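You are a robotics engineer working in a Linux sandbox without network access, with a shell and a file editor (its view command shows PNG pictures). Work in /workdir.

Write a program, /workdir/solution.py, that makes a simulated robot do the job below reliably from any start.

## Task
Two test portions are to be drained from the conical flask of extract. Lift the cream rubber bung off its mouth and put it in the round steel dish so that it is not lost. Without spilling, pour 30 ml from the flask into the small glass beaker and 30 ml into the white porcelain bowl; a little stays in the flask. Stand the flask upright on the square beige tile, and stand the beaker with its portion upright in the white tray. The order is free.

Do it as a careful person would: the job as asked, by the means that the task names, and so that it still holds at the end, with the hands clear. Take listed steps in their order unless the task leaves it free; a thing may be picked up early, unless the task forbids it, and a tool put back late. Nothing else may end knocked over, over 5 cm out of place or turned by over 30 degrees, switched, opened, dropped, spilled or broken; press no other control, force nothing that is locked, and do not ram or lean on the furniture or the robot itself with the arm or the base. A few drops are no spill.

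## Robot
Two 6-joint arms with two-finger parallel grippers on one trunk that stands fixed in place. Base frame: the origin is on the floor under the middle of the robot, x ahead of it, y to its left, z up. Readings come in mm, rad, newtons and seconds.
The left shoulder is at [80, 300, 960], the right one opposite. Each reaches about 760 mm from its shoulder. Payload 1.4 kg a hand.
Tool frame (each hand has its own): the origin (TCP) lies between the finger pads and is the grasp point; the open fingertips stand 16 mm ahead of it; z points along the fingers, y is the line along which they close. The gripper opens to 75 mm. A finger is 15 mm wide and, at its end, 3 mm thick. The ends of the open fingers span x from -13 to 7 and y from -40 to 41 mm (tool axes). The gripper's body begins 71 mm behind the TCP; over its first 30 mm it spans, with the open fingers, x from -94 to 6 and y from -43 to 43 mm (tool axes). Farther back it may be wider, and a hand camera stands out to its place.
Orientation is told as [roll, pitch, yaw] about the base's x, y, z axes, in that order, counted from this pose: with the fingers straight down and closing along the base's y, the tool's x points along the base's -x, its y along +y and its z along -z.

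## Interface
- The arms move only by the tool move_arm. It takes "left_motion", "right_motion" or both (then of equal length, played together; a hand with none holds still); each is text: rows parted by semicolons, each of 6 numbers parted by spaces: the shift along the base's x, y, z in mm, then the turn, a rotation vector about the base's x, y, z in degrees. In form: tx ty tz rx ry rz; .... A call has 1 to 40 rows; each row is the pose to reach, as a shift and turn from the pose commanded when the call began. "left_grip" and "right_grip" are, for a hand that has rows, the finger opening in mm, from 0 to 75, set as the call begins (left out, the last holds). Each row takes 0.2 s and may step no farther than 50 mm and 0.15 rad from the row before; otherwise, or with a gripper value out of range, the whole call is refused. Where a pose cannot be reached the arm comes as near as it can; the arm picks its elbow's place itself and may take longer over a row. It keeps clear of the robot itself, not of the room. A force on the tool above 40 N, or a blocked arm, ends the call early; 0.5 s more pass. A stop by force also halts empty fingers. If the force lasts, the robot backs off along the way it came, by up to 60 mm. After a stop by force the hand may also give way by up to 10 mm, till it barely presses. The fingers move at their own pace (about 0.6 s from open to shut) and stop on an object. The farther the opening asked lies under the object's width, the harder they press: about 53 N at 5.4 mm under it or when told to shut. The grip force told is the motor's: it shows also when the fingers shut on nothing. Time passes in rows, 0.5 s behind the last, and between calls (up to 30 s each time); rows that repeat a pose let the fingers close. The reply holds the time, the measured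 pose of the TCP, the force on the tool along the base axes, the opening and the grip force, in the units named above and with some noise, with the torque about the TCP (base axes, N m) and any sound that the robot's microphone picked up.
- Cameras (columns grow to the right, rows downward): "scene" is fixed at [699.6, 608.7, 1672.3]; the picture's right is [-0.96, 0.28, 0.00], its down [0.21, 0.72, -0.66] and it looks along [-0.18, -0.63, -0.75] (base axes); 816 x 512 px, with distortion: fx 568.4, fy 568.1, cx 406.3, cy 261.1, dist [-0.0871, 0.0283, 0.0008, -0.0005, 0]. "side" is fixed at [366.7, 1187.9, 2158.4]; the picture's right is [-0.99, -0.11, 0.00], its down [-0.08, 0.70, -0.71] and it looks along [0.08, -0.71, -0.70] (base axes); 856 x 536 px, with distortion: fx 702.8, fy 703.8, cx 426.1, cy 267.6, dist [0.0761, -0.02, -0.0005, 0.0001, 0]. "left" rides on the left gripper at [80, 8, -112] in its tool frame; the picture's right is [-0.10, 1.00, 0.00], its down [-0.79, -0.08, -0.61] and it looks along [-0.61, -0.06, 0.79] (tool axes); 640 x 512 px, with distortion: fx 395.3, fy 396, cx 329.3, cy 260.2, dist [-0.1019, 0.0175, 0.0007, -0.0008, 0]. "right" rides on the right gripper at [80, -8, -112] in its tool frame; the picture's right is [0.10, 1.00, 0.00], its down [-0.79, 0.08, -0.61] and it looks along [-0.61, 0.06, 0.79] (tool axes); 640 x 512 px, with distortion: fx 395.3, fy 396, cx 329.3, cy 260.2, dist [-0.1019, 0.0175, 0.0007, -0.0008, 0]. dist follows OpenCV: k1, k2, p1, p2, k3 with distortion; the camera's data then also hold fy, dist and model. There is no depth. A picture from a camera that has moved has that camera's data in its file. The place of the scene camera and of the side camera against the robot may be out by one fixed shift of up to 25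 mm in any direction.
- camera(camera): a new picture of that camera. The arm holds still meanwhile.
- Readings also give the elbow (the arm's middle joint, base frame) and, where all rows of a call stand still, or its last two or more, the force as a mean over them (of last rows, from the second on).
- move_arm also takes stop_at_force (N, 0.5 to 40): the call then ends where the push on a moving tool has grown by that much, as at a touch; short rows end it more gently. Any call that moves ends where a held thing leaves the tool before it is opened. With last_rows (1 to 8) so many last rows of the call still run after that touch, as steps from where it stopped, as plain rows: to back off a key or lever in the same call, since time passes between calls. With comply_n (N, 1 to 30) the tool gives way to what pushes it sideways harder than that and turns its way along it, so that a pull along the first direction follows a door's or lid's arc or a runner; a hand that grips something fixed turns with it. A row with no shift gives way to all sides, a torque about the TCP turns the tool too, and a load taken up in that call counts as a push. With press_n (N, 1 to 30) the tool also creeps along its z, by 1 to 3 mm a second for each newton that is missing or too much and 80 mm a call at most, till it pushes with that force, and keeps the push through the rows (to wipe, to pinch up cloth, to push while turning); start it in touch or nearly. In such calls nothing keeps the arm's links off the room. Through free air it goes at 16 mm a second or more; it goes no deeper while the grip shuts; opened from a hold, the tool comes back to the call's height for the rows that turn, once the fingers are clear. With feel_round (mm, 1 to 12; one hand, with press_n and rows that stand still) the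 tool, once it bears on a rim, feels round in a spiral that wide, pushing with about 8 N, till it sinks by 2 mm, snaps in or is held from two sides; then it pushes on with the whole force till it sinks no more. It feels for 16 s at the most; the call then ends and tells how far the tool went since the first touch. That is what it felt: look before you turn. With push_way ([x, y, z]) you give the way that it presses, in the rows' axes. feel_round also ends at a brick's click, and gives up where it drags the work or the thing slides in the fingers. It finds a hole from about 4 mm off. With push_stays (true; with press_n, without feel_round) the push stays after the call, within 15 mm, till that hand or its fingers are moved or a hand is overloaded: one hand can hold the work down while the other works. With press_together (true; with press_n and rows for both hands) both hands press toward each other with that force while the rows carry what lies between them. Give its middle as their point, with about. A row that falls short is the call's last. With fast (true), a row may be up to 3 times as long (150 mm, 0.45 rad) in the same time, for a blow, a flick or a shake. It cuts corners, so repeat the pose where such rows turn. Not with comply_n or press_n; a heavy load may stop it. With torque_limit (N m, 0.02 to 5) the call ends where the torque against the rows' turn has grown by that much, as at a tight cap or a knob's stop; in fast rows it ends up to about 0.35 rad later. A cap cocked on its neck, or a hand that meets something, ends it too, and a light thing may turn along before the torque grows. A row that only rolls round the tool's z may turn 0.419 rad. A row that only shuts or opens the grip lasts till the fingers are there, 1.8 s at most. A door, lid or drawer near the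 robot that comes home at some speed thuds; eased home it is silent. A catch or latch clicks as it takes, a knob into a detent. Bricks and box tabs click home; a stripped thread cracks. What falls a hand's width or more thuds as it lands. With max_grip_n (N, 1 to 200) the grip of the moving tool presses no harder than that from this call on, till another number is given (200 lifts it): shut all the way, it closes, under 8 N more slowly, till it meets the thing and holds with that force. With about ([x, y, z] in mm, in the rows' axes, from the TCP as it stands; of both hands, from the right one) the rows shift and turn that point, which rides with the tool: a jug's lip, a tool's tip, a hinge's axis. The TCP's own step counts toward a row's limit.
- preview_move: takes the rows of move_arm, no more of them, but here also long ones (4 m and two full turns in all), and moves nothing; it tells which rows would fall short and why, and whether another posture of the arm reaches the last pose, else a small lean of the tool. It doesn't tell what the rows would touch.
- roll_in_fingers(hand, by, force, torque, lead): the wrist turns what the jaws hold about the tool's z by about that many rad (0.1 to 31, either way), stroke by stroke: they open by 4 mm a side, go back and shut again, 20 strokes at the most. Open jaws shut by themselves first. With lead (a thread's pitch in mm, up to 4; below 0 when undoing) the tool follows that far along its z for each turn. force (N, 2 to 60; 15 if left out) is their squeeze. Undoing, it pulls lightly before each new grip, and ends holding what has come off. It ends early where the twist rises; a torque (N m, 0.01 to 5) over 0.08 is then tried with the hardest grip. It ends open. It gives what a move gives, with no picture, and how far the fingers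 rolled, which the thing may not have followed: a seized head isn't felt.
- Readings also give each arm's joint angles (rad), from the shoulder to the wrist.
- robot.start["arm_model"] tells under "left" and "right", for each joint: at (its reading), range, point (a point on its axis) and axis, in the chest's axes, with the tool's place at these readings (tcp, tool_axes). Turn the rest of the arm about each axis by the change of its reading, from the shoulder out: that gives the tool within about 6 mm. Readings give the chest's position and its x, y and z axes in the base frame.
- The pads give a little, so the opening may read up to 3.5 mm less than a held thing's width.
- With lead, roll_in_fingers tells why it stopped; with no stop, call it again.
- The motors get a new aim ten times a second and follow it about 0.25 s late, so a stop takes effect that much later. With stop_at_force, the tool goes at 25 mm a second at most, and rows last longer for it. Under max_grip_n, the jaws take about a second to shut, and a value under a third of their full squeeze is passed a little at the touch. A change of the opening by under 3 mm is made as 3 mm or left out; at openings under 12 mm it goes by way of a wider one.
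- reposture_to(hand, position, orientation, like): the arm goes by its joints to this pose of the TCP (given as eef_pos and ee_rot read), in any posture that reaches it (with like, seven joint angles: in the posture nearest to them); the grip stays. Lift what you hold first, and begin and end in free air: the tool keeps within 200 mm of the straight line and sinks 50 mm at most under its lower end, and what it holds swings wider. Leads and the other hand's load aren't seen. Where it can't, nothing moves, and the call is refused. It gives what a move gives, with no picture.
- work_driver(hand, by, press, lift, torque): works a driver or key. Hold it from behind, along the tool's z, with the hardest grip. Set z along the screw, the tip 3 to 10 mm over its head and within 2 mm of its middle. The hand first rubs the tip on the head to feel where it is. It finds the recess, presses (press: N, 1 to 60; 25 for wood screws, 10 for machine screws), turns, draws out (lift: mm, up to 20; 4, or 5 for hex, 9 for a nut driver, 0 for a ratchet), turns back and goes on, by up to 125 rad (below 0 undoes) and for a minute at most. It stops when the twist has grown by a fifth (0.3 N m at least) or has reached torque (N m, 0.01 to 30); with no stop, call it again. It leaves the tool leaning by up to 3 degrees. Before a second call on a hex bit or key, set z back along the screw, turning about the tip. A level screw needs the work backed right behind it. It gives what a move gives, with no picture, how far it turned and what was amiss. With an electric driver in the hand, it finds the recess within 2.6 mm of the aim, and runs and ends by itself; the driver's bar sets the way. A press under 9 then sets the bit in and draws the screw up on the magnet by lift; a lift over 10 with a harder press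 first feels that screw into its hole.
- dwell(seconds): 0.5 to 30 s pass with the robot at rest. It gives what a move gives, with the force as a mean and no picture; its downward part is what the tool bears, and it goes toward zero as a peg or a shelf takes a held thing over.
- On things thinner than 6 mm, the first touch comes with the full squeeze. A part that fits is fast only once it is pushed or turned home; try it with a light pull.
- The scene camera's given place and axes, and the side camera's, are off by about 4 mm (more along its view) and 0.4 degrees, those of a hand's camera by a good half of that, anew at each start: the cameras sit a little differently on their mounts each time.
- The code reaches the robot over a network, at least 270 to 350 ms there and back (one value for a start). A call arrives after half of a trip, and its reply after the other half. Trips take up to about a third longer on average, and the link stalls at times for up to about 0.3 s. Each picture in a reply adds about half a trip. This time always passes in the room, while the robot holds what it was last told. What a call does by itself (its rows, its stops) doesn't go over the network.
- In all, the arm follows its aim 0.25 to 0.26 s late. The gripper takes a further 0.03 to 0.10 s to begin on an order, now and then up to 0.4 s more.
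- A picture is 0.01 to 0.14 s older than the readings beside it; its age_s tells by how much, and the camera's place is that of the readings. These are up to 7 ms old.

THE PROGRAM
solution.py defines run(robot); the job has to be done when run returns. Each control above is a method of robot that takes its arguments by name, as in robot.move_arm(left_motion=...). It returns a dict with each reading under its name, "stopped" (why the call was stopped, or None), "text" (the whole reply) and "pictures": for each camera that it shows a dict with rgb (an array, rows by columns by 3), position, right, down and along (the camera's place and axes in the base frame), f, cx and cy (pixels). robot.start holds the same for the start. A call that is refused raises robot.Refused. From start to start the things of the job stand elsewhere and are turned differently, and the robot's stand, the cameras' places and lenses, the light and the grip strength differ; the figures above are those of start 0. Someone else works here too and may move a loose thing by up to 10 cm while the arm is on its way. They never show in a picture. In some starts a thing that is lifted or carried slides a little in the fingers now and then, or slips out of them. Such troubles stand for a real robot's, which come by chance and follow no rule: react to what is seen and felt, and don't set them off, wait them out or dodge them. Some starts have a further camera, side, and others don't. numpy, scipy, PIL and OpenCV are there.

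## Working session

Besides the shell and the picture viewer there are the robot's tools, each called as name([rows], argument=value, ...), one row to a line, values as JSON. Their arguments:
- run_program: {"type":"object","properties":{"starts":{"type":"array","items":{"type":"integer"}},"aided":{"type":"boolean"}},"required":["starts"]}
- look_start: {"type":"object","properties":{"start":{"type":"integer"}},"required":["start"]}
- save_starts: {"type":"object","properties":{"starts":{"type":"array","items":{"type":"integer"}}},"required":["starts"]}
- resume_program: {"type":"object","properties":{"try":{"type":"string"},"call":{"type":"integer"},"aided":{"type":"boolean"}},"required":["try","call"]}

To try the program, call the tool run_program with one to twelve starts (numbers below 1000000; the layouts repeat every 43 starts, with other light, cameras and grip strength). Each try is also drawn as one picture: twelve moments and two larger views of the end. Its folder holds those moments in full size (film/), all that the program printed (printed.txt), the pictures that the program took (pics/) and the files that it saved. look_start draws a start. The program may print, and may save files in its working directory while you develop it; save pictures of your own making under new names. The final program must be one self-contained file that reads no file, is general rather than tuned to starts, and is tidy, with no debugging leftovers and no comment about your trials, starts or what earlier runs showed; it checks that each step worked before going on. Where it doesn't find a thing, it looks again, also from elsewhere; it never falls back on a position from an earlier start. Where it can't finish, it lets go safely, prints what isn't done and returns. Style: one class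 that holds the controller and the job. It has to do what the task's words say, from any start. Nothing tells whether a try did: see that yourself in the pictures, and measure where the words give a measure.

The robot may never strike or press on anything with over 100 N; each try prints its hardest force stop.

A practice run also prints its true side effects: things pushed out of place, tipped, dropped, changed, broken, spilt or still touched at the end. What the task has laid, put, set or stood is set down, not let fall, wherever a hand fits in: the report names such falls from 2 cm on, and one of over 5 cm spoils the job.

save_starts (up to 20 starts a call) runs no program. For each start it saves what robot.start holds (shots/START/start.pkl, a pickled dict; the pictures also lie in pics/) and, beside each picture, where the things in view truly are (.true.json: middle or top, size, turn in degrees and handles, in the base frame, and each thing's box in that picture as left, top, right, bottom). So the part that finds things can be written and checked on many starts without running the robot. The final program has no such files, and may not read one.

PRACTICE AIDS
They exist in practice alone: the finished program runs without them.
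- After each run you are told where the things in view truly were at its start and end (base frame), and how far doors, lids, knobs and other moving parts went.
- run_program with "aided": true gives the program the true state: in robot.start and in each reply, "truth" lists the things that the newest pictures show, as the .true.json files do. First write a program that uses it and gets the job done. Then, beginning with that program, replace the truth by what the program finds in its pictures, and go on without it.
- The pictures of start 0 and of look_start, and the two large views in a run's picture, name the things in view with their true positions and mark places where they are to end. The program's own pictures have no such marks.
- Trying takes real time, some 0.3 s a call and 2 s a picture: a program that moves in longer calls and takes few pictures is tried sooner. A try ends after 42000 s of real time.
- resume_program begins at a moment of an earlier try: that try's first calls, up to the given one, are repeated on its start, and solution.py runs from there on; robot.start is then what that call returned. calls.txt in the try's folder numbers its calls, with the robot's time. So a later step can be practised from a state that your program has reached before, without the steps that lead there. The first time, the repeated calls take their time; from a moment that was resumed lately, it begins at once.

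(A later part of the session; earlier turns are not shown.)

```bash
cd /workdir; wc -l src/*; cat src/p1_head.py src/p2_see.py 2>/dev/null | head -700; ls src tools
```

```text
  572 src/p1_head.py
  388 src/p2_see.py
  205 src/p3_move.py
  296 src/p4_job.py
  200 src/p5_pour.py
  152 src/p6_work.py
 1813 total
"""Drain two 30 ml portions from a conical flask with a two-armed robot.

Lengths are in mm and poses are 4 x 4 matrices in the base frame. One Kalman filter holds the
places of the things together with the errors of the cameras and of the arms' joint readings;
every picture refines it by fitting the things' contours.
"""
from itertools import islice
from types import SimpleNamespace

import cv2
import numpy as np
from scipy.spatial.distance import cdist

UP = np.array([0.0, 0.0, 1.0])
HANDS = ("left", "right")
JOINTS = [0, 1, 3, 4, 5, 6]
DEG = np.pi / 180

# The bench: height of its top, and the part of it where the job's things are looked for.
BENCH = 788.0
WORK_AREA = ((430, 880), (-440, 480))

# Each thing as a stack of (half width, height), the widest first; all but two are round.
BULK = {
    "tray": [(90, 22)],
    "tile": [(75, 12)],
    "bowl": [(43, 33)],
    "dish": [(43, 34)],
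    "flask": [(41, 45), (33, 75), (26, 105), (20, 138)],
    "beaker": [(28, 72)],
    "bung": [(20, 26)],
}
STANDING = ("tray", "tile", "bowl", "dish", "flask", "beaker")
HALF_SIDES = {"tray": (129.8, 89.8), "tile": (74.8, 74.8)}
FLASK_HEIGHT, BUNG_HEIGHT, LIP_RADIUS = 138.0, 26.0, 16.5
# How high over the bench a thing stands on each support.
FLOORS = {None: 0.0, "tile": 12.0, "tray": 3.0, "dish": 2.0, "flask": FLASK_HEIGHT}
GOALS = {"bung": "dish", "flask": "tile", "beaker": "tray"}
# The share of its contour that must show for a thing to count as seen; much looks a little like a bung.
SEEN = {"bung": 0.66, "flask": 0.38, "beaker": 0.38}
# With less than this share showing, a thing is no longer where it was.
GONE = 0.15

# How a thing is taken: the squeeze (N), its weight (N), and the holds, the best
# first: height of the tool's point, how far that stops short of the axis, dip of the fingers.
GRASPS = {
    "bung": SimpleNamespace(force=20, weight=0.3,
                            holds=((18, 2, 24), (18, 2, 34), (18, 3, 14), (25, 0, 72), (25, 0, 55))),
    "flask": SimpleNamespace(force=200, weight=2.05,
                             holds=((108, 5, 18), (108, 5, 26), (108, 5, 34), (109, 6, 10), (116, 8, 3),
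                                    (123, 8, 11), (123, 9, 0))),
    "beaker": SimpleNamespace(force=25, weight=0.5,
                              holds=((46, 0, 42), (46, 0, 52), (54, 0, 35), (46, 0, 62), (58, 3, 28))),
}

# The portion (ml), and the inside of the two vessels as (height, radius).
PORTION = 30.0
INSIDES = {
    "beaker": [(3, 24), (32, 24)],
    "bowl": [(4.2, 22.7), (5, 24.1), (9, 27.6), (13, 30.2), (18, 33), (25, 36.3), (32, 39.3)],
}
# How steeply a camera looks down on a vessel to read its level, and how far the flask is tipped
# to the side of the fingers, the best first (degrees).
WATCH_ANGLES = {"beaker": (38, 34, 43, 30), "bowl": (48, 54, 42, 36, 30)}
POUR_SIDES = (40, 50, 60, 70, -45, -57, -68)
# How far before a vessel's middle the flask's lip is held, as the stream leaves it in an arc, and how
# far flask and hand keep off the rim.
SETBACK = {"beaker": 12.0, "bowl": 19.0}
RIM_GAP = 4.0
# Tilts that the flask passes on its way to a pour.
WAY_TILTS = np.array([0, 15, 27, 42, 60, 78, 89]) * DEG
# The tilt at which the flask begins to run; for each pour, the tilt that it is planned up to, the
# greatest that it may take, and the ml per radian.
FIRST_TILT = 89.5 * DEG
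LAST_TILT = {"beaker": 98.5 * DEG, "bowl": 104 * DEG}
MOST_TILT = {"beaker": 103 * DEG, "bowl": 108 * DEG}
YIELD = {"beaker": 6.0 / DEG, "bowl": 4.2 / DEG}
# The least that the gauge can read, and how much lower it reads while the extract is astir (ml).
LEAST_READING = {"beaker": 12.0, "bowl": 4.0}
ASTIR = {"beaker": -2.6, "bowl": 7.0}

# Kinds of contour: bright inside and dark outside, a thin bright line, an edge of either sense;
# then the tints that the inside and the surroundings of a thing may have.
STEP, LINE, EDGE, WHITE, BEIGE, AMBER, YELLOW, STEEL, DARK, PALE = range(10)

# The arm: stiffness (N mm / rad) and friction (as an angle of lag) of its joints.
STIFFNESS = np.array([80e3, 80e3, 80e3, 10e3, 10e3, 10e3])
FRICTION = np.array([0.18, 0.65, 0.5, 0.4, 0.32, 0.3]) * DEG
# The elbow stays bent by this much (rad), lest it snap through.
LEAST_BEND = 0.38
# What a plan leaves to spare of each joint's range, more so for a pour, and the gap that the arms keep between them.
SLACK = np.array([0.02, 0.02, 0.12, 0.02, 0.02, 0.02])
POUR_SLACK = np.array([0.02, 0.02, 0.19, 0.02, 0.02, 0.02])
ARM_GAP = 35.0
# Corners of a finger (tool x, distance from its pad, tool z).
FINGER = np.array([[4, 0, 17], [-7, 0, 16], [-7, 3, 16], [3, 8, -7], [-22, 0, 0], [-22, 6, 0],
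                   [-36, 0, -19], [-36, 12, -19], [4, 16, -30], [-52, 0, -43], [-52, 20, -43],
                   [5, 25, -52], [4, 25, -65], [4, 0, -62], [-30, 25, -62], [-65, 25, -62],
                   [-65, 0, -62]], float)
# The outer and the inner edge of a finger as its camera sees them.
FINGER_EDGES = (np.array([[6.1, 21.1, -44.9], [5.9, 7.4, -11.4], [5.9, 2.9, 13.6]]),
                np.array([[-7.7, 0, 12.9], [-15.6, 0, 4.5], [-20.6, 0, -2.7], [-38.7, 0, -32.7]]))
# The rest of the hand, with its camera, as balls (tool x, y, z, radius).
HAND_BALLS = np.array([[x, y, -84, 15] for x in (-8, -44, -80) for y in (-36, 0, 36)]
                      + [[-43, 0, z, 34] for z in (-120, -150, -180)]
                      + [[80, 0, -116, 25], [50, 0, -125, 10], [20, 0, -135, 10]], float)


# ---------------------------------------------------------------- geometry

def rotation(vector):
    return cv2.Rodrigues(np.asarray(vector, float))[0]


def rotation_vector(matrix):
    return cv2.Rodrigues(np.ascontiguousarray(matrix[:3, :3]))[0].ravel()


def pose(position=(0, 0, 0), turn=(0, 0, 0)):
    """A pose from a position and a rotation vector or matrix."""
    result = np.eye(4)
    result[:3, :3] = turn if np.ndim(turn) == 2 else rotation(turn)
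    result[:3, 3] = position
    return result


def apply(frame, points):
    return points @ frame[:3, :3].T + frame[:3, 3]


def shifted(frame, shift):
    return pose(shift) @ frame


def backed(frame, distance):
    """A tool pose drawn back along its fingers."""
    return frame @ pose([0, 0, -distance])


def gap(goal, frame):
    """The shift and the rotation vector that take frame to goal."""
    return np.r_[goal[:3, 3] - frame[:3, 3], rotation_vector(goal[:3, :3] @ frame[:3, :3].T)]


def pointing(heading, dip):
    """Tool axes for fingers that point along a heading, dip below level, and close sideways."""
    return rotation(UP * heading) @ rotation([0, dip - np.pi / 2, 0]) @ np.diag([-1.0, 1.0, -1.0])


def read_pose(reply, hand):
    roll, pitch, yaw = reply[hand + "_ee_rot"]
    axes = rotation(UP * yaw) @ rotation([0, pitch, 0]) @ rotation([roll, 0, 0])
    return pose(reply[hand + "_eef_pos"], axes @ pointing(0, np.pi / 2))


def squared_up(axes):
    """The rotation nearest to three rounded axes."""
    left, _, right = np.linalg.svd(np.transpose(axes))
    return left @ right


def camera_pose(picture):
    return pose(picture["position"], squared_up([picture[k] for k in ("right", "down", "along")]))


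def make_arm(start, hand):
    """The chain of one arm in the base frame, with its camera's place on the tool."""
    model = start["arm_model"][hand]
    chest = pose(start["chest position"], squared_up(start["chest axes"]))
    axes = np.array(model["axis"], float)[JOINTS] @ chest[:3, :3].T
    limits = np.array(model["range"], float)[JOINTS] + [0.03, -0.03]
    limits[2, 0] = LEAST_BEND
    mount = np.linalg.inv(read_pose(start, hand)) @ camera_pose(start["pictures"][hand])
    return SimpleNamespace(
        zero=np.array(model["at"], float)[JOINTS], limits=limits,
        points=apply(chest, np.array(model["point"], float)[JOINTS]),
        axes=axes / np.linalg.norm(axes, axis=1)[:, None],
        home=chest @ pose(model["tcp"], squared_up(model["tool_axes"])),
        told_mount=mount, mount=mount, aim=np.array(model["at"], float)[JOINTS],
        held=None, grip=None, origin=None, weight=0.0)


def chain(arm, angles):
    """The tool's pose, and a point on each joint with its axis."""
    turn, shift = np.eye(3), np.zeros(3)
    points, axes = np.empty((6, 3)), np.empty((6, 3))
    for i in range(6):
        points[i], axes[i] = turn @ arm.points[i] + shift, turn @ arm.axes[i]
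        turn = turn @ rotation(arm.axes[i] * (angles[i] - arm.zero[i]))
        shift = points[i] - turn @ arm.points[i]
    return pose(shift, turn) @ arm.home, points, axes


def solve_arm(arm, goal, angles):
    """Joint angles that bring the tool nearest to goal, and whether they reach it."""
    scale = np.array([1, 1, 1, 200, 200, 200])
    for _ in range(30):
        tool, points, axes = chain(arm, angles)
        error = gap(goal, tool) * scale
        if np.linalg.norm(error) < 0.05:
            break
        slope = np.c_[np.cross(axes, tool[:3, 3] - points), axes].T * scale[:, None]
        step = np.linalg.solve(slope.T @ slope + 20 * np.eye(6), slope.T @ error)
        moved = np.clip(angles + step / max(1, np.abs(step).max() / 0.4), *arm.limits.T)
        if np.abs(moved - angles).max() < 2e-5:
            break
        angles = moved
    return angles, np.linalg.norm(error) < 0.5


def swing(base, start, goal):
    """Poses from start to goal on a way that swings round the upright axis through base."""
    ends = []
    for frame in (start, goal):
        heading = np.arctan2(*(frame[1::-1, 3] - base[1::-1]))
        ends.append((heading, np.linalg.inv(pose(base, UP * heading)) @ frame))
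    (first, near), (last, far) = ends
    change, direct = gap(far, near), gap(goal, start)
    count = int(max(np.linalg.norm(direct[:3]) / 15, np.linalg.norm(direct[3:]) / 0.08)) + 1
    return [pose(base, UP * (first + share * (last - first)))
            @ pose(near[:3, 3] + share * change[:3], rotation(share * change[3:]) @ near[:3, :3])
            for share in np.arange(1, count + 1) / count]


def paced(arm, path, speed):
    """A joint path resampled into rows that ease in and out; speed is in mm a row."""
    path = np.array(path)
    tools = [chain(arm, angles)[0] for angles in path]
    steps = [gap(after, before) for before, after in zip(tools, tools[1:])]
    lengths = [max(np.linalg.norm(step[:3]), 300 * np.linalg.norm(step[3:]), 1e-6) for step in steps]
    way = np.r_[0, np.cumsum(lengths)]
    count = max(int(way[-1] / speed) + 4, 4)
    pace = np.minimum(np.minimum(np.arange(count), np.arange(count)[::-1]) + 1, 4)
    marks = np.cumsum(pace) / pace.sum() * way[-1]
    return np.array([np.interp(marks, way, joint) for joint in path.T]).T


def held_width(name, grip):
    """The opening that the fingers have on a thing with this pose in the tool's frame."""
    if name == "flask":
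        return np.interp(np.linalg.inv(grip)[2, 3], [26, 102], [74, 37.5])
    return {"bung": 32.0, "beaker": 52.0}[name]


def well_gripped(name, grip, width, on_flask):
    """Whether the fingers' opening fits a thing; too wide for the bung, they have caught the flask's lip."""
    return -9 < width - held_width(name, grip) < (3 if on_flask else 12 if name == "bung" else 9)


def slippage(before, after):
    """How far a thing has moved in the fingers between two grips; one is as far as it may."""
    change = gap(np.linalg.inv(after), np.linalg.inv(before))
    return max(np.linalg.norm(change[:3]) / 13, np.linalg.norm(change[3:]) / (11 * DEG))


def finger_points(opening, side):
    return (FINGER + [0, opening / 2, 0]) * [1, side, 1]


def hand_balls(opening):
    """Balls (x, y, z, radius) that cover the hand, in the tool's frame."""
    corners = np.vstack([finger_points(opening, side) for side in (1, -1)])
    return np.vstack([np.c_[corners, np.ones(len(corners))], HAND_BALLS])


def link_balls(points):
    """Balls that cover the links between the joints."""
    share = np.linspace(0, 1, 6)[:, None]
    centres = np.vstack([points[i] + share * (points[i + 1] - points[i]) for i in range(1, 5)])
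    return np.c_[centres, np.full(len(centres), 42.0)]


def moved_balls(frame, balls):
    return np.c_[apply(frame, balls[:, :3]), balls[:, 3]]


def apart(balls, others):
    """The least distance between two sets of balls."""
    return (cdist(balls[:, :3], others[:, :3]) - balls[:, 3:] - others[:, 3]).min()


def in_sight(eye, points, balls):
    """For each point, whether the way to it from the eye misses all the balls."""
    rays, centres = points - eye, balls[:, :3] - eye
    share = np.clip(rays @ centres.T / np.square(rays).sum(1)[:, None], 0, 1)
    return (np.linalg.norm(share[..., None] * rays[:, None] - centres, axis=2) > balls[:, 3]).all(1)


def thing_balls(name):
    """Balls that cover a carried thing, in its own frame."""
    levels = {"flask": [(33, 8, 8), (24, 35, 12), (14, 70, 14), (4, 100, 15), (14, 134, 5)],
              "beaker": [(19, 6, 6), (15, 35, 11), (22, 67, 6)], "bung": [(14, 5, 5), (11, 21, 5)]}[name]
    return np.vstack([np.c_[ring(radius, height, 0, 10)[:, :3], np.full(10, size)]
                      for radius, height, size in levels])


# ---------------------------------------------------------------- contours and pictures

def ring(radius, height, kind, count=40):
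    """Rows of point, tangent and kind along a level circle."""
    angle = (np.arange(count) + 0.5) * 2 * np.pi / count
    cos, sin, one = np.cos(angle), np.sin(angle), np.ones(count)
    return np.c_[radius * cos, radius * sin, height * one, -sin, cos, 0 * one, kind * one]


def flanks(low, high, eye, kind, count):
    """The two side outlines of a cone between two (radius, height) circles."""
    radius, height = np.linspace(low, high, count).T
    taper = (high[0] - low[0]) / (high[1] - low[1])
    spread = np.arccos(np.clip((low[0] - taper * (low[1] - eye[2])) / np.hypot(*eye[:2]), -1, 1))
    rows = []
    for side in (1, -1):
        angle = np.arctan2(eye[1], eye[0]) + side * spread
        out = np.array([np.cos(angle), np.sin(angle)])
        rows.append(np.c_[np.outer(radius, out), height,
                          np.tile([*(side * taper * out), side, kind], (count, 1))])
    return np.vstack(rows)


def rectangle(half_sides, height, corner, kind, count):
    """Rows along the sides of a level rectangle, short of its corners."""
    rows = []
    for k in range(4):
        out, along = rotation(UP * k * np.pi / 2).T[:2]
        reach = half_sides[1 - k % 2] - corner
        points = out * half_sides[k % 2] + np.outer(np.linspace(-reach, reach, count), along)
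        rows.append(np.c_[points + UP * height, np.tile([*along, kind], (count, 1))])
    return np.vstack(rows)


def blob(centre, eye, circles):
    """Rows along circles (radius, kind) that face the eye, for a thing that may lie any way up."""
    sight = eye - centre
    turn = rotation(UP * np.arctan2(sight[1], sight[0])) @ rotation([0, np.arctan2(np.hypot(*sight[:2]), sight[2]), 0])
< truncated lines 343-425 >
...w.centre[0],
                     (y * radial + 2 * p2 * x * y + p1 * (square + 2 * y * y)) * view.focal[1] + view.centre[1]], -1)


def sample(image, pixels):
    """Values of an image at pixels; zero outside."""
    grid = pixels.astype(np.float32).reshape(-1, pixels.shape[-2], 2)
    values = cv2.remap(image, grid, None, cv2.INTER_LINEAR, borderMode=cv2.BORDER_CONSTANT)
    return values.reshape(pixels.shape[:-1] + image.shape[2:])


def trace(view, rows, frame):
    """Contour rows as a view has them: points in the camera's frame, outward normals and kinds."""
    points = apply(frame, rows[:, :3])
    tangent = project(view, points + 0.1 * rows[:, 3:6] @ frame[:3, :3].T) - project(view, points)
    tangent /= np.linalg.norm(tangent, axis=1)[:, None] + 1e-9
    return points, np.c_[-tangent[:, 1], tangent[:, 0]], rows[:, 6].astype(int)


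def evidence(view, points, normals, kinds, slack):
    """How well a picture bears out each of many placings of a contour, allowing slack mm of error.

    Gives the supported share and the visible share of the contour. The support counts only as far
    as the edges and each of the tints agree.
    """
    scale = view.focal[0] / max(np.median(points[..., 2]), 60)
    shade = cv2.GaussianBlur(view.shade, (0, 0), np.clip(0.5 * slack * scale, 0.5, 5))
    pixels = project(view, points)
    reach = normals * np.clip((slack + 1.5) * scale, 1.8, 30)
    inner, middle, outer = (sample(shade, pixels + k * reach) for k in (-1, 0, 1))
    step = (inner - outer) / 0.5
    line = (middle - np.maximum(inner, outer)) / 0.2
    response = np.where(kinds == STEP, step, np.where(kinds == LINE, line, np.maximum(np.abs(step), line)))
    response = np.clip(response, -0.2, 1)
    for kind in set(kinds[kinds >= WHITE]):
        response[:, kinds == kind] = sample(view.tints[kind - WHITE], pixels[:, kinds == kind])
    visible = sample(view.clear, pixels) * (points[..., 2] > 40)
    groups = np.array([np.maximum(kinds, EDGE) == kind for kind in set(np.maximum(kinds, EDGE))], float).T
    whole = (response * visible).sum(-1) / (visible.sum(-1) + 1e-6)
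    weakest = (((response * visible) @ groups + whole[:, None]) / (visible @ groups + 1)).min(-1)
    return (whole + weakest) / 2 * visible.mean(-1), visible.mean(-1)


def edge_offsets(view, points, normals, kinds, reach):
    """For each contour point, how far along its normal the picture has the contour; nan for none."""
    pixels = project(view, points)
    steps = np.arange(-reach, reach + 0.01, 0.5)
    tangents = np.c_[normals[:, 1], -normals[:, 0]]

    def profile(extra):
        spots = pixels[:, None] + normals[:, None] * (steps + np.reshape(extra, (-1, 1)))[..., None]
        return sum(sample(view.grey, spots + k * tangents[:, None]) for k in (-1.2, 0, 1.2)) / 3

    width = np.clip(1.8 * view.focal[0] / np.maximum(points[:, 2], 40), 1.5, 6)
    inner, outer = profile(-width), profile(width)
    line = profile(0) - (inner + outer) / 2 - np.abs(inner - outer) / 4
    step = profile(-0.8) - profile(0.8)
    response = np.where(kinds[:, None] == LINE, line, np.where(kinds[:, None] == STEP, step, np.abs(step)))
    before, peak, after = response[:, :-2], response[:, 1:-1], response[:, 2:]
    merit = ((peak >= before) & (peak > after) & (peak > 4)) * np.sqrt(np.abs(peak))
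    merit *= np.exp(-(steps[1:-1] / reach) ** 2)
    best = np.arange(len(points)), merit.argmax(1)
    bend = np.minimum(before[best] - 2 * peak[best] + after[best], -1e-6)
    offsets = steps[1:-1][best[1]] + 0.25 * np.clip((before[best] - after[best]) / bend, -1, 1)
    usable = (merit[best] > 0) & (sample(view.clear, pixels) > 0.9) & (points[:, 2] > 40) & (kinds < WHITE)
    return np.where(usable, offsets, np.nan)


def contour_pull(view, points, normals, kinds, reach, pivot):
    """Normal equations for the shift, and the turn about pivot, that lay a contour on a picture."""
    offsets = edge_offsets(view, points, normals, kinds, reach)
    good = np.isfinite(offsets)
    points, normals, offsets = points[good], normals[good], offsets[good]
    moves = project(view, points + np.eye(3)[:, None] * 0.1) - project(view, points)
    across = (moves * normals).sum(-1).T / 0.1
    rows = np.c_[across, np.cross(points - pivot, across)]
    trust = 1.2 / (1 + (3 * offsets / reach) ** 2)
    return rows.T @ (rows * trust[:, None]), rows.T @ (trust * offsets)


def fitted(view, rows, frame):
    """The pose near frame, in the camera's frame, in which contour rows lie best on a picture."""
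    prior = np.diag(np.array([4, 4, 4, 0.01, 0.01, 0.01]) ** -2.0)
    error, moved = np.zeros(6), frame
    for reach in (7, 5, 4, 3, 2.5, 2.5):
        weight, pull = contour_pull(view, *trace(view, rows, moved), reach, moved[:3, 3])
        error += np.linalg.solve(weight + prior, pull - prior @ error)
        moved = pose(frame[:3, 3] + error[:3], rotation(error[3:]) @ frame[:3, :3])
    return moved


def liquid_level(view, vessel, frame):
    """The height at which the extract ends on a vessel's wall; zero where none shows.

    The beaker's near wall is amber up to there. The bowl's far wall lacks blue up to there, and a
    plane through that edge evens out the waves.
    """
    eye = np.linalg.inv(frame)[:3, 3]
    turns = np.linspace(-40, 40, 21) * DEG if vessel == "beaker" else np.linspace(75, 285, 43) * DEG
    bearings, heights = np.arctan2(eye[1], eye[0]) + turns, np.arange(2, 31, 0.25)
    radii = np.interp(heights, *np.transpose(INSIDES[vessel]))[:, None]
    wall = np.stack(np.broadcast_arrays(radii * np.cos(bearings), radii * np.sin(bearings), heights[:, None]), -1)
    pixels = project(view, apply(frame, wall))
    yellow = sample(view.yellowness, pixels)
    blue = sample(view.brightness, pixels) - yellow
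    cue = -yellow if vessel == "beaker" else np.clip(blue - np.median(blue[-32:], 0), -0.5, 0)
    cue = cv2.GaussianBlur(cue, (0, 0), 0.8, sigmaY=4, borderType=cv2.BORDER_REPLICATE)
    amber = np.cumsum(yellow - np.median(yellow[-16:]), 0) / np.arange(1, len(heights) + 1)[:, None]
    steps = np.gradient(cue, heights, axis=0) * np.clip(amber / 0.08 - 0.5, 0, 1)
    levels, strength = heights[steps.argmax(0)], steps.max(0)
    good = strength > 0.02
    if good.mean() < 0.4:
        return 0.0
    levels, terms = levels[good], np.c_[np.ones(len(turns)), np.cos(turns), np.sin(turns)][good]
    plane = np.array([np.median(levels), 0, 0])
    for _ in range(5):
        weighted = terms.T / (1 + ((levels - terms @ plane) / 1.5) ** 2) ** 2
        plane = np.linalg.solve(weighted @ terms + np.diag([1e-6, 4, 1]), weighted @ levels)
    return plane[0]


def volume(vessel, level):
    """What a vessel holds (ml) up to a level."""
    heights, radii = np.transpose(INSIDES[vessel])
    depth = max(level - heights[0], 0)
    return np.pi * depth * np.mean(np.interp(heights[0] + np.linspace(0, depth, 50), heights, radii) ** 2) / 1000


def drift(points, twists):
    """Points after small motions (shift, rotation vector) of their frame; one set per motion."""
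    return points + twists[:, None, :3] + np.cross(twists[:, None, 3:], points)


def around(spot, reach):
    """The square area round a spot, as far as it lies on the bench."""
    return [np.clip([centre - reach, centre + reach], *limits) for centre, limits in zip(spot, WORK_AREA)]


def footprint_distance(name, frame, spots):
    """Level distance from spots to the footprint of a thing; negative inside."""
    local = (spots[..., :2] - frame[:2, 3]) @ frame[:2, :2]
    if name in HALF_SIDES:
        return (np.abs(local) - HALF_SIDES[name]).max(-1)
    return np.linalg.norm(local, axis=-1) - BULK[name][0][0]


def ball_distance(name, frame, balls, extra_height=0.0):
    """The least distance from balls to a standing thing; of the tray, to its rim."""
    aside = footprint_distance(name, frame, balls)
    aside = (np.abs(aside + 8) - 8 if name == "tray" else aside) + BULK[name][0][0]
    radii, heights = np.array(BULK[name], float).T
    heights[-1] += extra_height
    out, over = aside[:, None] - radii, balls[:, 2:3] - frame[2, 3] - heights
    distance = np.where((out > 0) & (over > 0), np.hypot(out, over), np.maximum(out, over))
    return (distance - balls[:, 3:]).min()


class Job:
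    """The controller and the job."""

    def __init__(self, robot):
        self.robot = robot
        self.reply = robot.start
        self.arms = {hand: make_arm(robot.start, hand) for hand in HANDS}
        self.fixed = [camera for camera in robot.start["pictures"] if camera not in HANDS]
        self.random = np.random.default_rng(0)
        self.capped = True
        self.cast = {}
        self.anchor = {}
        self.support = dict.fromkeys(BULK)
        self.unsure = set(STANDING)
        self.portions = dict.fromkeys(("beaker", "bowl"), 0.0)
        self.due = list(self.portions)
        self.brink = FIRST_TILT

        spreads = {"bench": [3], "stand": [12] * 3}
        spreads.update({camera: [3, 3, 6] + [0.006] * 3 for camera in self.fixed})
        for hand in HANDS:
            spreads[hand + " joints"] = np.array([1.2, 2, 2, 2.5, 2.5, 3]) * DEG
            spreads[hand] = [3] * 3 + [0.004] * 3
        spreads.update({name: [1] * 6 for name in BULK})
        ends = np.cumsum([len(spread) for spread in spreads.values()])
        self.slot = {key: np.arange(end - len(spreads[key]), end) for key, end in zip(spreads, ends)}
        self.state = np.zeros(ends[-1])
        self.covariance = np.diag(np.concatenate(list(spreads.values())) ** 2.0)
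        for hand in HANDS:
            tool, points, axes = chain(self.arms[hand], self.readings(hand))
            slope = np.zeros((3, len(self.state)))
            slope[:, self.slot[hand + " joints"]] = np.cross(axes, tool[:3, 3] - points).T
            self.pin(slope, 3.5)

    # ------------------------------------------------------------ the estimate

    def readings(self, hand):
        return np.array(self.reply[hand + "_joint angles"], float)[JOINTS]

    def opening(self, hand):
        return self.reply[hand + "_grip_width"]

    def angles(self, hand, state=None):
        """The arm's joint angles, corrected for the errors of their readings."""
        return self.readings(hand) + (self.state if state is None else state)[self.slot[hand + " joints"]]

    def offset(self, key, state=None):
        """The estimated error of a camera, a hand or a thing, as a small pose."""
        error = (self.state if state is None else state)[self.slot[key]]
        return pose(error[:3], error[3:])

    def tool(self, hand, state=None):
        """The pose that the tool truly has."""
        return chain(self.arms[hand], self.angles(hand, state))[0] @ self.offset(hand, state)

    def holder(self, name):
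        return next((hand for hand in HANDS if self.arms[hand].held == name), None)

    def in_hand(self, name, state=None):
        """The pose of a held thing in the tool's frame."""
        return self.offset(name, state) @ self.anchor[name]

    def bench(self, state=None):
        return BENCH + (self.state if state is None else state)[self.slot["bench"][0]]

    def where(self, name, state=None):
        """The pose of a thing, whose origin is the middle of its foot."""
        state = self.state if state is None else state
        if self.holder(name):
            return self.tool(self.holder(name), state) @ self.in_hand(name, state)
        height = self.bench(state) + FLOORS[self.support[name]]
        return pose(UP * height) @ self.anchor[name] @ self.offset(name, state)

    def eye(self, view, state=None):
        state = self.state if state is None else state
        if view.camera in HANDS:
            return self.tool(view.camera, state) @ view.nudge @ self.arms[view.camera].mount
        return shifted(view.frame, state[self.slot["stand"]]) @ self.offset(view.camera, state)

    def relative(self, view, name, state=None):
        """The pose of a thing in a camera's frame."""
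        return np.linalg.inv(self.eye(view, state)) @ self.where(name, state)

    def sensitivity(self, view, name):
        """How a thing's pose in a camera's frame moves with the state (a 6 x n matrix)."""
        holder = self.holder(name)
        keys = {name, view.camera, view.camera + " joints" if view.camera in HANDS else "stand"}
        keys |= {holder, holder + " joints"} if holder else {"bench"}
        undo = np.linalg.inv(self.relative(view, name))
        slope = np.zeros((6, len(self.state)))
        for index in np.concatenate([self.slot[key] for key in keys]):
            state = self.state.copy()
            state[index] += 1e-3
            slope[:, index] = gap(self.relative(view, name, state) @ undo, np.eye(4)) / 1e-3
        return slope

    def loosen(self, key, spread):
        self.covariance[self.slot[key], self.slot[key]] += np.square(spread)

    def pin(self, slope, spread):
        """Take in that some combinations of the state are right to within spread."""
        shared = slope @ self.covariance
        self.covariance -= shared.T @ np.linalg.solve(shared @ slope.T + spread ** 2 * np.eye(len(slope)), shared)

    def restart(self, name, anchor, spread):
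        """Begin a thing's estimate anew."""
        slot = self.slot[name]
        self.anchor[name] = anchor
        self.state[slot] = self.covariance[slot] = self.covariance[:, slot] = 0
        self.loosen(name, spread)

    def put(self, name, spot, yaw, spread):
        """Begin the estimate of a thing that stands upright at spot."""
        turn = 0.05 if name in HALF_SIDES else 1e-3
        self.restart(name, pose([*spot[:2], 0], UP * yaw), [spread, spread, 0.3, 1e-3, 1e-3, turn])

    # ------------------------------------------------------------ seeing

    def arm_balls(self, hand, angles=None):
        tool, points, _ = chain(self.arms[hand], self.angles(hand) if angles is None else angles)
        return np.vstack([moved_balls(tool @ self.offset(hand), hand_balls(self.opening(hand))), link_balls(points)])

    def take_view(self, camera):
        """A new picture, with a mask of what the robot does not hide."""
        picture = self.robot.camera(camera=camera)["pictures"][camera]
        rgb = np.ascontiguousarray(picture["rgb"][..., :3])
        grey = cv2.cvtColor(rgb, cv2.COLOR_RGB2GRAY).astype(np.float32)
src:
p1_head.py
p2_see.py
p3_move.py
p4_job.py
p5_pour.py
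p6_work.py

tools:
cal1.py
cal2.py
cal3.py
cal_finger.py
crop.py
dev.py
dog.py
e1.py
e_cal.py
e_grasp.py
ed.py
exp2.py
exp3.py
exp_base.py
fin.sh
fit0.py
k1.py
kin.py
lab.py
lay.py
lg.sh
list.py
m1.py
m2.py
m3.py
mk.sh
mock.py
mock0.py
mockrun.py
mont.py
q1.py
q10.py
q2.py
q3.py
q4.py
q5.py
q6.py
q7.py
q8.py
q9.py
rec.py
replay.py
res.py
src_012
src_015
src_016b
src_017
sum.sh
t1.py
t2.py
t3.py
t4.py
t5.py
t_search.py
t_show.py
v1.py
v10.py
v11.py
v12.py
v13.py
v2.py
v3.py
v4.py
v5.py
v6.py
v7.py
v8.py
v9.py
vis0.py
x_e1.py
x_job.py
x_pour1.py
x_pour2.py
x_reach.py
```

```bash
cd /workdir; sed -n 300,400p src/p1_head.py
```

```text
    """Rows of point, tangent and kind along a level circle."""
    angle = (np.arange(count) + 0.5) * 2 * np.pi / count
    cos, sin, one = np.cos(angle), np.sin(angle), np.ones(count)
    return np.c_[radius * cos, radius * sin, height * one, -sin, cos, 0 * one, kind * one]


def flanks(low, high, eye, kind, count):
    """The two side outlines of a cone between two (radius, height) circles."""
    radius, height = np.linspace(low, high, count).T
    taper = (high[0] - low[0]) / (high[1] - low[1])
    spread = np.arccos(np.clip((low[0] - taper * (low[1] - eye[2])) / np.hypot(*eye[:2]), -1, 1))
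    rows = []
    for side in (1, -1):
        angle = np.arctan2(eye[1], eye[0]) + side * spread
        out = np.array([np.cos(angle), np.sin(angle)])
        rows.append(np.c_[np.outer(radius, out), height,
                          np.tile([*(side * taper * out), side, kind], (count, 1))])
    return np.vstack(rows)


def rectangle(half_sides, height, corner, kind, count):
    """Rows along the sides of a level rectangle, short of its corners."""
    rows = []
    for k in range(4):
        out, along = rotation(UP * k * np.pi / 2).T[:2]
        reach = half_sides[1 - k % 2] - corner
        points = out * half_sides[k % 2] + np.outer(np.linspace(-reach, reach, count), along)
        rows.append(np.c_[points + UP * height, np.tile([*along, kind], (count, 1))])
    return np.vstack(rows)


def blob(centre, eye, circles):
    """Rows along circles (radius, kind) that face the eye, for a thing that may lie any way up."""
    sight = eye - centre
    turn = rotation(UP * np.arctan2(sight[1], sight[0])) @ rotation([0, np.arctan2(np.hypot(*sight[:2]), sight[2]), 0])
    rows = np.vstack([ring(radius, 0, kind, 16) for radius, kind in circles])
    return np.c_[rows[:, :3] @ turn.T + centre, rows[:, 3:6] @ turn.T, rows[:, 6]]


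def facing(rows, eye):
    """For each row of a level contour, the cosine between its outward side and the eye."""
    towards = eye[:2] - rows[:, :2]
    return (rows[:, 4] * towards[:, 0] - rows[:, 3] * towards[:, 1]) / np.hypot(*towards.T)


def contour(name, eye, capped=False, filled=False, support=None):
    """The contours and tints that a thing shows to an eye, both in the thing's own frame."""
    if name == "tray":
        return np.vstack([rectangle(HALF_SIDES[name], 21, 22, STEP, 10), rectangle((108, 68), 12, 10, WHITE, 4),
                          rectangle((152, 112), 10, 30, DARK, 3)])
    if name == "tile":
        rows = rectangle(HALF_SIDES[name], 12, 6, STEP, 10)
        rows[facing(rows, eye) > 0, 2] = 0.8
        return np.vstack([rows, rectangle((60, 60), 12, 10, BEIGE, 5)])
    if name == "bowl":
        return np.vstack([ring(41.9, 32.5, STEP), ring(34, 32, WHITE, 20)])
    if name == "dish":
        return np.vstack([ring(42, 33.8, STEP), ring(39.5, 34, STEEL, 16), ring(22, 34, STEEL, 12),
                          ring(54, 22, DARK, 12)])
    if name == "bung" and support is None:
        return blob(UP * 15, eye, [(19, STEP), (7, PALE), (32, DARK)])
    if name == "bung" and support == "dish":
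        return np.vstack([ring(15.8, BUNG_HEIGHT, STEP, 24), ring(8, BUNG_HEIGHT, PALE, 4)])
    if name == "bung":
        top, foot = ring(15.8, BUNG_HEIGHT, EDGE, 20), ring(18.8, 0, EDGE, 16)
        return np.vstack([top[(facing(top, eye) < 0) == (eye[2] > BUNG_HEIGHT)], foot[facing(foot, eye) > 0],
                          flanks((18.6, 3), (16.2, 23), eye, EDGE, 6), blob(UP * 13, eye, [(10, PALE)])])
    if name == "beaker" and support == "tray":
        sides = flanks((25.8, 6), (25.8, 60), eye, STEP, 12) * [1, 1, 1, -1, -1, -1, 1]
        return np.vstack([sides, ring(27, 70.9, EDGE, 12)])
    if name == "beaker":
        rim, base, extract = ring(26.3, 70.9, LINE, 28), ring(22.5, 1.5, LINE, 32), ring(24, 8, YELLOW, 28)
        parts = [rim, base[facing(base, eye) > 0.3], extract[facing(extract, eye) > 0.6]] if filled else [rim, base]
        if filled or np.hypot(*eye[:2]) < 170:
            parts.append(flanks((25.8, 10), (25.8, 62), eye, EDGE, 7))
        return np.vstack(parts)
    base, extract = ring(36.9, 1.8, LINE), ring(37, 8, AMBER, 36)
    parts = [base[facing(base, eye) > 0.3], flanks((37.5, 22), (21.5, 90), eye, EDGE, 5 if filled else 10)]
    if filled:
        parts.append(extract[facing(extract, eye) > -0.1])
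    if not capped:
        return np.vstack(parts + [ring(18.3, 136.8, LINE, 24)])
    top = ring(15.8, 164, EDGE, 20)
    skyline = (facing(top, eye) < 0) == (eye[2] > 164)
    return np.vstack(parts + [top[skyline], flanks((18.6, 142), (16.3, 161), eye, EDGE, 5), ring(9, 154, WHITE, 10)])


def finger_contour(opening):
    """The edges of both dark fingers, in the tool's frame."""
    rows = []
    for side in (1, -1):
        for edge in FINGER_EDGES:
            corners = (edge + [0, opening / 2, 0]) * [1, side, 1]
            for start, end in zip(corners, corners[1:]):
                count = int(np.linalg.norm(end - start) / 4) + 1
                points = np.linspace(start, end, count + 2)[1:-1]
                rows.append(np.c_[points, np.tile([*(side * (start - end) / 30), STEP], (count, 1))])
    return np.vstack(rows)


def tints(brightness, yellowness):
```

```bash
cd /workdir; sed -n 120,390p src/p2_see.py
```

```text
    def arm_balls(self, hand, angles=None):
        tool, points, _ = chain(self.arms[hand], self.angles(hand) if angles is None else angles)
        return np.vstack([moved_balls(tool @ self.offset(hand), hand_balls(self.opening(hand))), link_balls(points)])

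    def take_view(self, camera):
        """A new picture, with a mask of what the robot does not hide."""
        picture = self.robot.camera(camera=camera)["pictures"][camera]
        rgb = np.ascontiguousarray(picture["rgb"][..., :3])
        grey = cv2.cvtColor(rgb, cv2.COLOR_RGB2GRAY).astype(np.float32)
        view = SimpleNamespace(
            camera=camera, rgb=rgb, grey=cv2.GaussianBlur(grey, (0, 0), 0.7), shade=np.log(grey + 15),
            frame=camera_pose(picture), focal=(picture["f"], picture.get("fy", picture["f"])),
            centre=(picture["cx"], picture["cy"]), distortion=picture.get("dist", [0] * 4))
        if camera in HANDS:
            arm = self.arms[camera]
            tool = chain(arm, self.readings(camera))[0]
            view.nudge = np.linalg.inv(tool) @ view.frame @ np.linalg.inv(arm.told_mount)

        red, green, blue = cv2.split(np.log(cv2.GaussianBlur(rgb.astype(np.float32), (0, 0), 1) + 15))
        yellowness = (red + green) / 2 - blue
        lit = (grey >= np.percentile(grey, 70)) & (rgb.max(2) < 250)
        self.cast.setdefault(camera, np.median(yellowness[lit]) if lit.any() else 0.0)
        view.yellowness = yellowness - self.cast[camera]
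        view.brightness = green - np.percentile(green, 97)
        view.tints = tints(view.brightness, view.yellowness)

        hidden = np.zeros(grey.shape, np.uint8)
        undo = np.linalg.inv(self.eye(view))
        for hand in HANDS:
            if hand == camera:
                to_camera = np.linalg.inv(self.arms[hand].mount)
                shapes = [finger_points(self.opening(hand), side) for side in (1, -1)]
                shapes.append(np.array([[x, y, z] for x, z in ((4, -61), (0, -100)) for y in (-55, 55)]))
                for shape in shapes:
                    hull = cv2.convexHull(project(view, apply(to_camera, shape)).astype(np.int32))
                    cv2.fillConvexPoly(hidden, hull, 1)
                    cv2.polylines(hidden, [hull], True, 1, 16)
                continue
            for *centre, radius in moved_balls(undo, self.arm_balls(hand)):
                if centre[2] > 60:
                    pixel = project(view, np.array(centre))
                    size = (radius + 15) * view.focal[0] / centre[2]
                    cv2.circle(hidden, (int(pixel[0]), int(pixel[1])), int(size), 1, -1)
        view.clear = np.pad(1 - hidden[4:-4, 4:-4], 4).astype(np.float32)
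        return view

    def bench_only(self, view):
        """A view in which the opaque things count as hidden, so that only what lies between them shows."""
        clear = view.clear.copy()
        for name in ("tray", "tile", "bowl", "dish"):
            (radius, height), boxy = BULK[name][0], name in HALF_SIDES
            rim = (rectangle(HALF_SIDES[name], height, 0, 0, 2) if boxy else ring(radius, height, 0))[:, :3]
            foot = rim * [1, 1, 0] * (1 if boxy else 0.7)
            points = apply(self.relative(view, name), np.vstack([rim, foot]))
            if points[:, 2].min() > 40:
                hull = cv2.convexHull(project(view, points).astype(np.int32))
                cv2.fillConvexPoly(clear, hull, 0)
                cv2.polylines(clear, [hull], True, 0, 4)
        return SimpleNamespace(**{**vars(view), "clear": clear})

    def fit_for(self, views, name):
        """The views as they serve to look for a thing; a bung on the bench may have rolled against others."""
        astray = name == "bung" and not self.support[name] and not self.holder(name)
        return [self.bench_only(view) for view in views] if astray else views

    def looks(self, name, frame):
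        """The contour that a thing now has, for a pose in a camera's frame."""
        if name == "flask":
            filled = not (self.holder(name) or self.support[name] or any(self.portions.values()))
        else:
            filled = self.portions.get(name, 0) > 8
        return contour(name, np.linalg.inv(frame)[:3, 3], self.capped, filled, self.holder(name) or self.support[name])

    def outline(self, view, name, frame):
        return trace(view, self.looks(name, frame), frame)

    def check_mount(self, view):
        """Correct a hand camera's place on its tool by the fingers that it sees."""
        arm, rows = self.arms[view.camera], finger_contour(self.opening(view.camera))
        whole = SimpleNamespace(**{**vars(view), "clear": np.ones_like(view.clear)})
        prior = np.diag(np.array([1.3, 1.3, 2.7, 0.003, 0.003, 0.003]) ** -2.0)
        error = np.zeros(6)
        for reach in (16, 12, 9, 7, 5, 4, 3, 3):
            frame = pose(error[:3], error[3:]) @ np.linalg.inv(arm.mount)
            weight, pull = contour_pull(whole, *trace(view, rows, frame), reach, 0)
            error += np.linalg.solve(weight + prior, pull - prior @ error)
        if error @ prior @ error < 30:
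            arm.mount = arm.mount @ np.linalg.inv(pose(error[:3], error[3:]))

    def backing(self, view, name, state=None):
        """The supported and the visible share of a thing's contour at its estimated place."""
        points, normals, kinds = self.outline(view, name, self.relative(view, name, state))
        return np.ravel(evidence(view, points[None], normals, kinds, 1.5))

    def align(self, sights):
        """The likely change of state that lays contours best over their pictures, by random search."""
        values, vectors = np.linalg.eigh(self.covariance)
        root = vectors * np.sqrt(np.maximum(values, 0))
        best, width = np.zeros(len(self.state)), 1.0
        for _ in range(6):
            draws = self.random.normal(size=(700, len(best))) * np.linspace(0, 1.4, 700)[:, None] ** 0.3
            changes = width * draws @ root.T
            score, blur = 0, 0
            for view, name, slope in sights:
                points, normals, kinds = self.outline(view, name, self.relative(view, name, self.state + best))
                placings = drift(points, changes @ slope.T)
                scatter = np.linalg.norm(placings[:, 0, :2].std(0))
                score = score + evidence(view, placings, normals, kinds, max(1.5, 0.35 * scatter))[0]
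                blur = max(blur, scatter)
            best = best + changes[np.argmax(score)]
            if blur < 2.5:
                break
            width *= 0.45
        return best

    def fuse(self, views, names):
        """Refine the estimate by the contours of some things in some pictures; whether any bore them out."""
        sights = [(view, name, self.sensitivity(view, name)) for view in views for name in sorted(names)
                  if self.backing(view, name)[1] > 0.1]
        if not sights:
            return False
        change = self.align(sights)
        shares = [self.backing(view, name, self.state + change) for view, name, _ in sights]
        sights = [sight for sight, (supported, visible) in zip(sights, shares)
                  if visible >= 0.2 and supported >= 0.3 * visible]
        if not sights:
            return False
        prior = np.linalg.inv(self.covariance)
        fault = np.diag([0.4 ** 2] * 3 + [0.003 ** 2] * 3)
        for reach in (5, 4, 3, 2.5, 2.5):
            weight, pull = prior.copy(), np.zeros(len(change))
            for view, name, slope in sights:
                frame = self.relative(view, name, self.state + change)
                local, tug = contour_pull(view, *self.outline(view, name, frame), reach, frame[:3, 3])
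                temper = np.linalg.inv(np.eye(6) + local @ fault)
                centred = np.vstack([slope[:3] + np.cross(slope[3:].T, frame[:3, 3]).T, slope[3:]])
                weight += centred.T @ temper @ local @ centred
                pull += centred.T @ temper @ (tug + local @ centred @ change)
            change = np.linalg.solve(weight, pull)
        covariance = np.linalg.inv(weight)
        self.state, self.covariance = self.state + change, (covariance + covariance.T) / 2
        return True

    def scan(self, views, name, spots, yaw, slack):
        """Score each of many spots as the place of a standing thing, over several pictures."""
        height = self.bench() + FLOORS[self.support[name]]
        middle = spots.mean(0)
        supported, visible = np.zeros((2, len(spots)))
        for view in views:
            undo = np.linalg.inv(self.eye(view))
            points, normals, kinds = self.outline(view, name, undo @ pose([*middle, height], UP * yaw))
            for first in range(0, len(spots), 8000):
                part = slice(first, first + 8000)
                placings = (points + ((spots[part] - middle) @ undo[:3, :2].T)[:, None]).astype(np.float32)
                shares = evidence(view, placings, normals, kinds, slack)
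                supported[part] += shares[0]
                visible[part] += shares[1]
        return supported / (visible + 0.15)

    def search(self, views, name, area):
        """The best place for a thing within an area: (score, spot, yaw)."""
        views, boxy = self.fit_for(views, name), name in HALF_SIDES
        step = 8.0 if boxy else 3.0
        yaws = np.arange(0, 180 if name == "tray" else 90, 6) * DEG if boxy else [0.0]
        spots = np.stack(np.meshgrid(*(np.arange(*span, step) for span in area)), -1).reshape(-1, 2)
        for other in set(self.anchor) - self.unsure - {name}:
            distances = footprint_distance(other, self.where(other), spots)
            if other == self.support[name]:
                spots = spots[distances < -12]
            elif not self.holder(other) and self.support[other] != name and not self.support[name]:
                spots = spots[distances > BULK[name][0][0] - 12]
        if not len(spots):
            return 0.0, None, None
        scores = np.array([self.scan(views, name, spots, yaw, step * 0.8) for yaw in yaws])
        nearby = np.stack(np.meshgrid(*[np.linspace(-step, step, 9)] * 2), -1).reshape(-1, 2)
        found = []
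        for _ in range(4):
            turn, index = np.unravel_index(scores.argmax(), scores.shape)
            for yaw in yaws[turn] + np.arange(-4.5, 5, 1.5) * DEG if boxy else yaws:
                fine = self.scan(views, name, spots[index] + nearby, yaw, 2.0 if boxy else 1.5)
                found.append((fine.max(), spots[index] + nearby[fine.argmax()], yaw))
            scores[:, np.linalg.norm(spots - spots[index], axis=1) < 25] = -1
        return max(found, key=lambda entry: entry[0])

    def find(self, views, name, area, least):
        """Take the best place in an area for a thing, if its score is above least."""
        score, spot, yaw = self.search(views, name, area)
        if score > least:
            self.put(name, spot, yaw, 50)
            self.unsure.discard(name)
            for view in sorted(views, key=lambda view: -self.backing(view, name)[0])[:1]:
                middle, slope = self.relative(view, name)[:3, 3], self.sensitivity(view, name)
                ray = middle / np.linalg.norm(middle)
                self.pin(np.cross(ray, slope[:3].T + np.cross(slope[3:].T, middle)).T, 2.5)
        return score > least

    def discover(self, views):
        """Find the things that are still missing, laying each picture on those that are known."""
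        aligned = []
        for view in views:
            if self.fuse([view], set(STANDING) - self.unsure) or view.camera in self.fixed:
                aligned.append(view)
            least = 0.68 if len(aligned) < 2 else 0.45 if view is views[-1] else 0.62
            found = [name for name in STANDING
                     if name in self.unsure and aligned and self.find(aligned, name, WORK_AREA, least)]
            for earlier in aligned:
                self.fuse([earlier], found)

    def presence(self, views, name):
        """How far the pictures bear out a thing's estimated place, and how much of it they show."""
        supported, visible = sum(self.backing(view, name) for view in self.fit_for(views, name))
        return supported / (visible + 0.15), visible

    def slides(self, view, name):
        """Poses that a held thing may have slid or turned to in the fingers, by its hand's picture."""
        to_camera = np.linalg.inv(view.nudge @ self.arms[view.camera].mount)
        moves = np.array([[ahead, 0, -down] for ahead in np.arange(-10, 11, 2.5) for down in np.arange(-6, 38, 1.5)])
        least, found = max(self.presence([view], name)[0] + 0.1, 0.3), []
        for turns in np.split(np.arange(-45, 46, 3), [5, 12, 19, 26]):
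            options = []
            for turn in turns * DEG:
                grip = pose(turn=[0, turn, 0]) @ self.in_hand(name)
                frame = to_camera @ grip
                points, normals, kinds = self.outline(view, name, frame)
                supported, visible = evidence(view, points + (moves @ frame[:3, :3].T)[:, None], normals, kinds, 1.5)
                scores = supported / (visible + 0.15) - 0.2 * abs(turn) - 0.005 * np.abs(moves[:, 0])
                options.append((scores.max(), grip @ pose(moves[scores.argmax()])))
            score, grip = max(options, key=lambda option: option[0])
            if score > least:
                found.append(grip)
        return found

    def follow_held(self, views, name):
        """Fit a held thing to the pictures, where it was or where it may have slid to, whichever they bear out best."""
        self.loosen(name, [0.8, 0.1, 0.4, 0, 0.015, 0.004])
        own = [view for view in views if view.camera == self.holder(name)]
        grips = [grip for view in own for grip in self.slides(view, name)]
        before, start, outcomes = self.in_hand(name), (self.state, self.covariance, self.anchor[name]), []
        for grip in [None] + grips:
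            self.state, self.covariance, self.anchor[name] = (part.copy() for part in start)
            if grip is not None:
                self.restart(name, grip, [3, 0.5, 2, 0.01, 0.05, 0.015])
            self.fuse(own, [name])
            self.fuse([view for view in views if view.camera != self.holder(name)], [name])
            present, slid = self.presence(views, name)[0], slippage(before, self.in_hand(name))
            if grip is None or present > 0.42:
                outcomes.append((present - min(0.06 * slid, 0.1), self.state, self.covariance, self.anchor[name]))
        _, self.state, self.covariance, self.anchor[name] = max(outcomes, key=lambda outcome: outcome[0])

    def look(self, *hands):
        """Look with the fixed cameras and the given hands, and follow whatever has moved; gives the views."""
        views = [self.take_view(camera) for camera in self.fixed + list(hands)]
        known = [name for name in self.anchor if name not in self.unsure]
        standing = [name for name in known if not self.holder(name)]
        for name in standing:
            self.loosen(name, [0.5, 0.5, 0, 0, 0, 0.002 * (name in HALF_SIDES)])
        for camera in self.fixed:
            self.loosen(camera, [0.3] * 3 + [3e-4] * 3)
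        for view in views:
            self.fuse([view], standing)
        for name in set(known) - set(standing) - {"bung"}:
            self.follow_held(views, name)
        for name in standing:
            present, visible = self.presence(views, name)
            if visible > 0.4 and present < 0.55:
                if self.find(views, name, around(self.spot(name), 125), max(present + 0.25, 0.45, SEEN.get(name, 0))):
                    for view in views:
                        self.fuse([view], [name])
        return views
```

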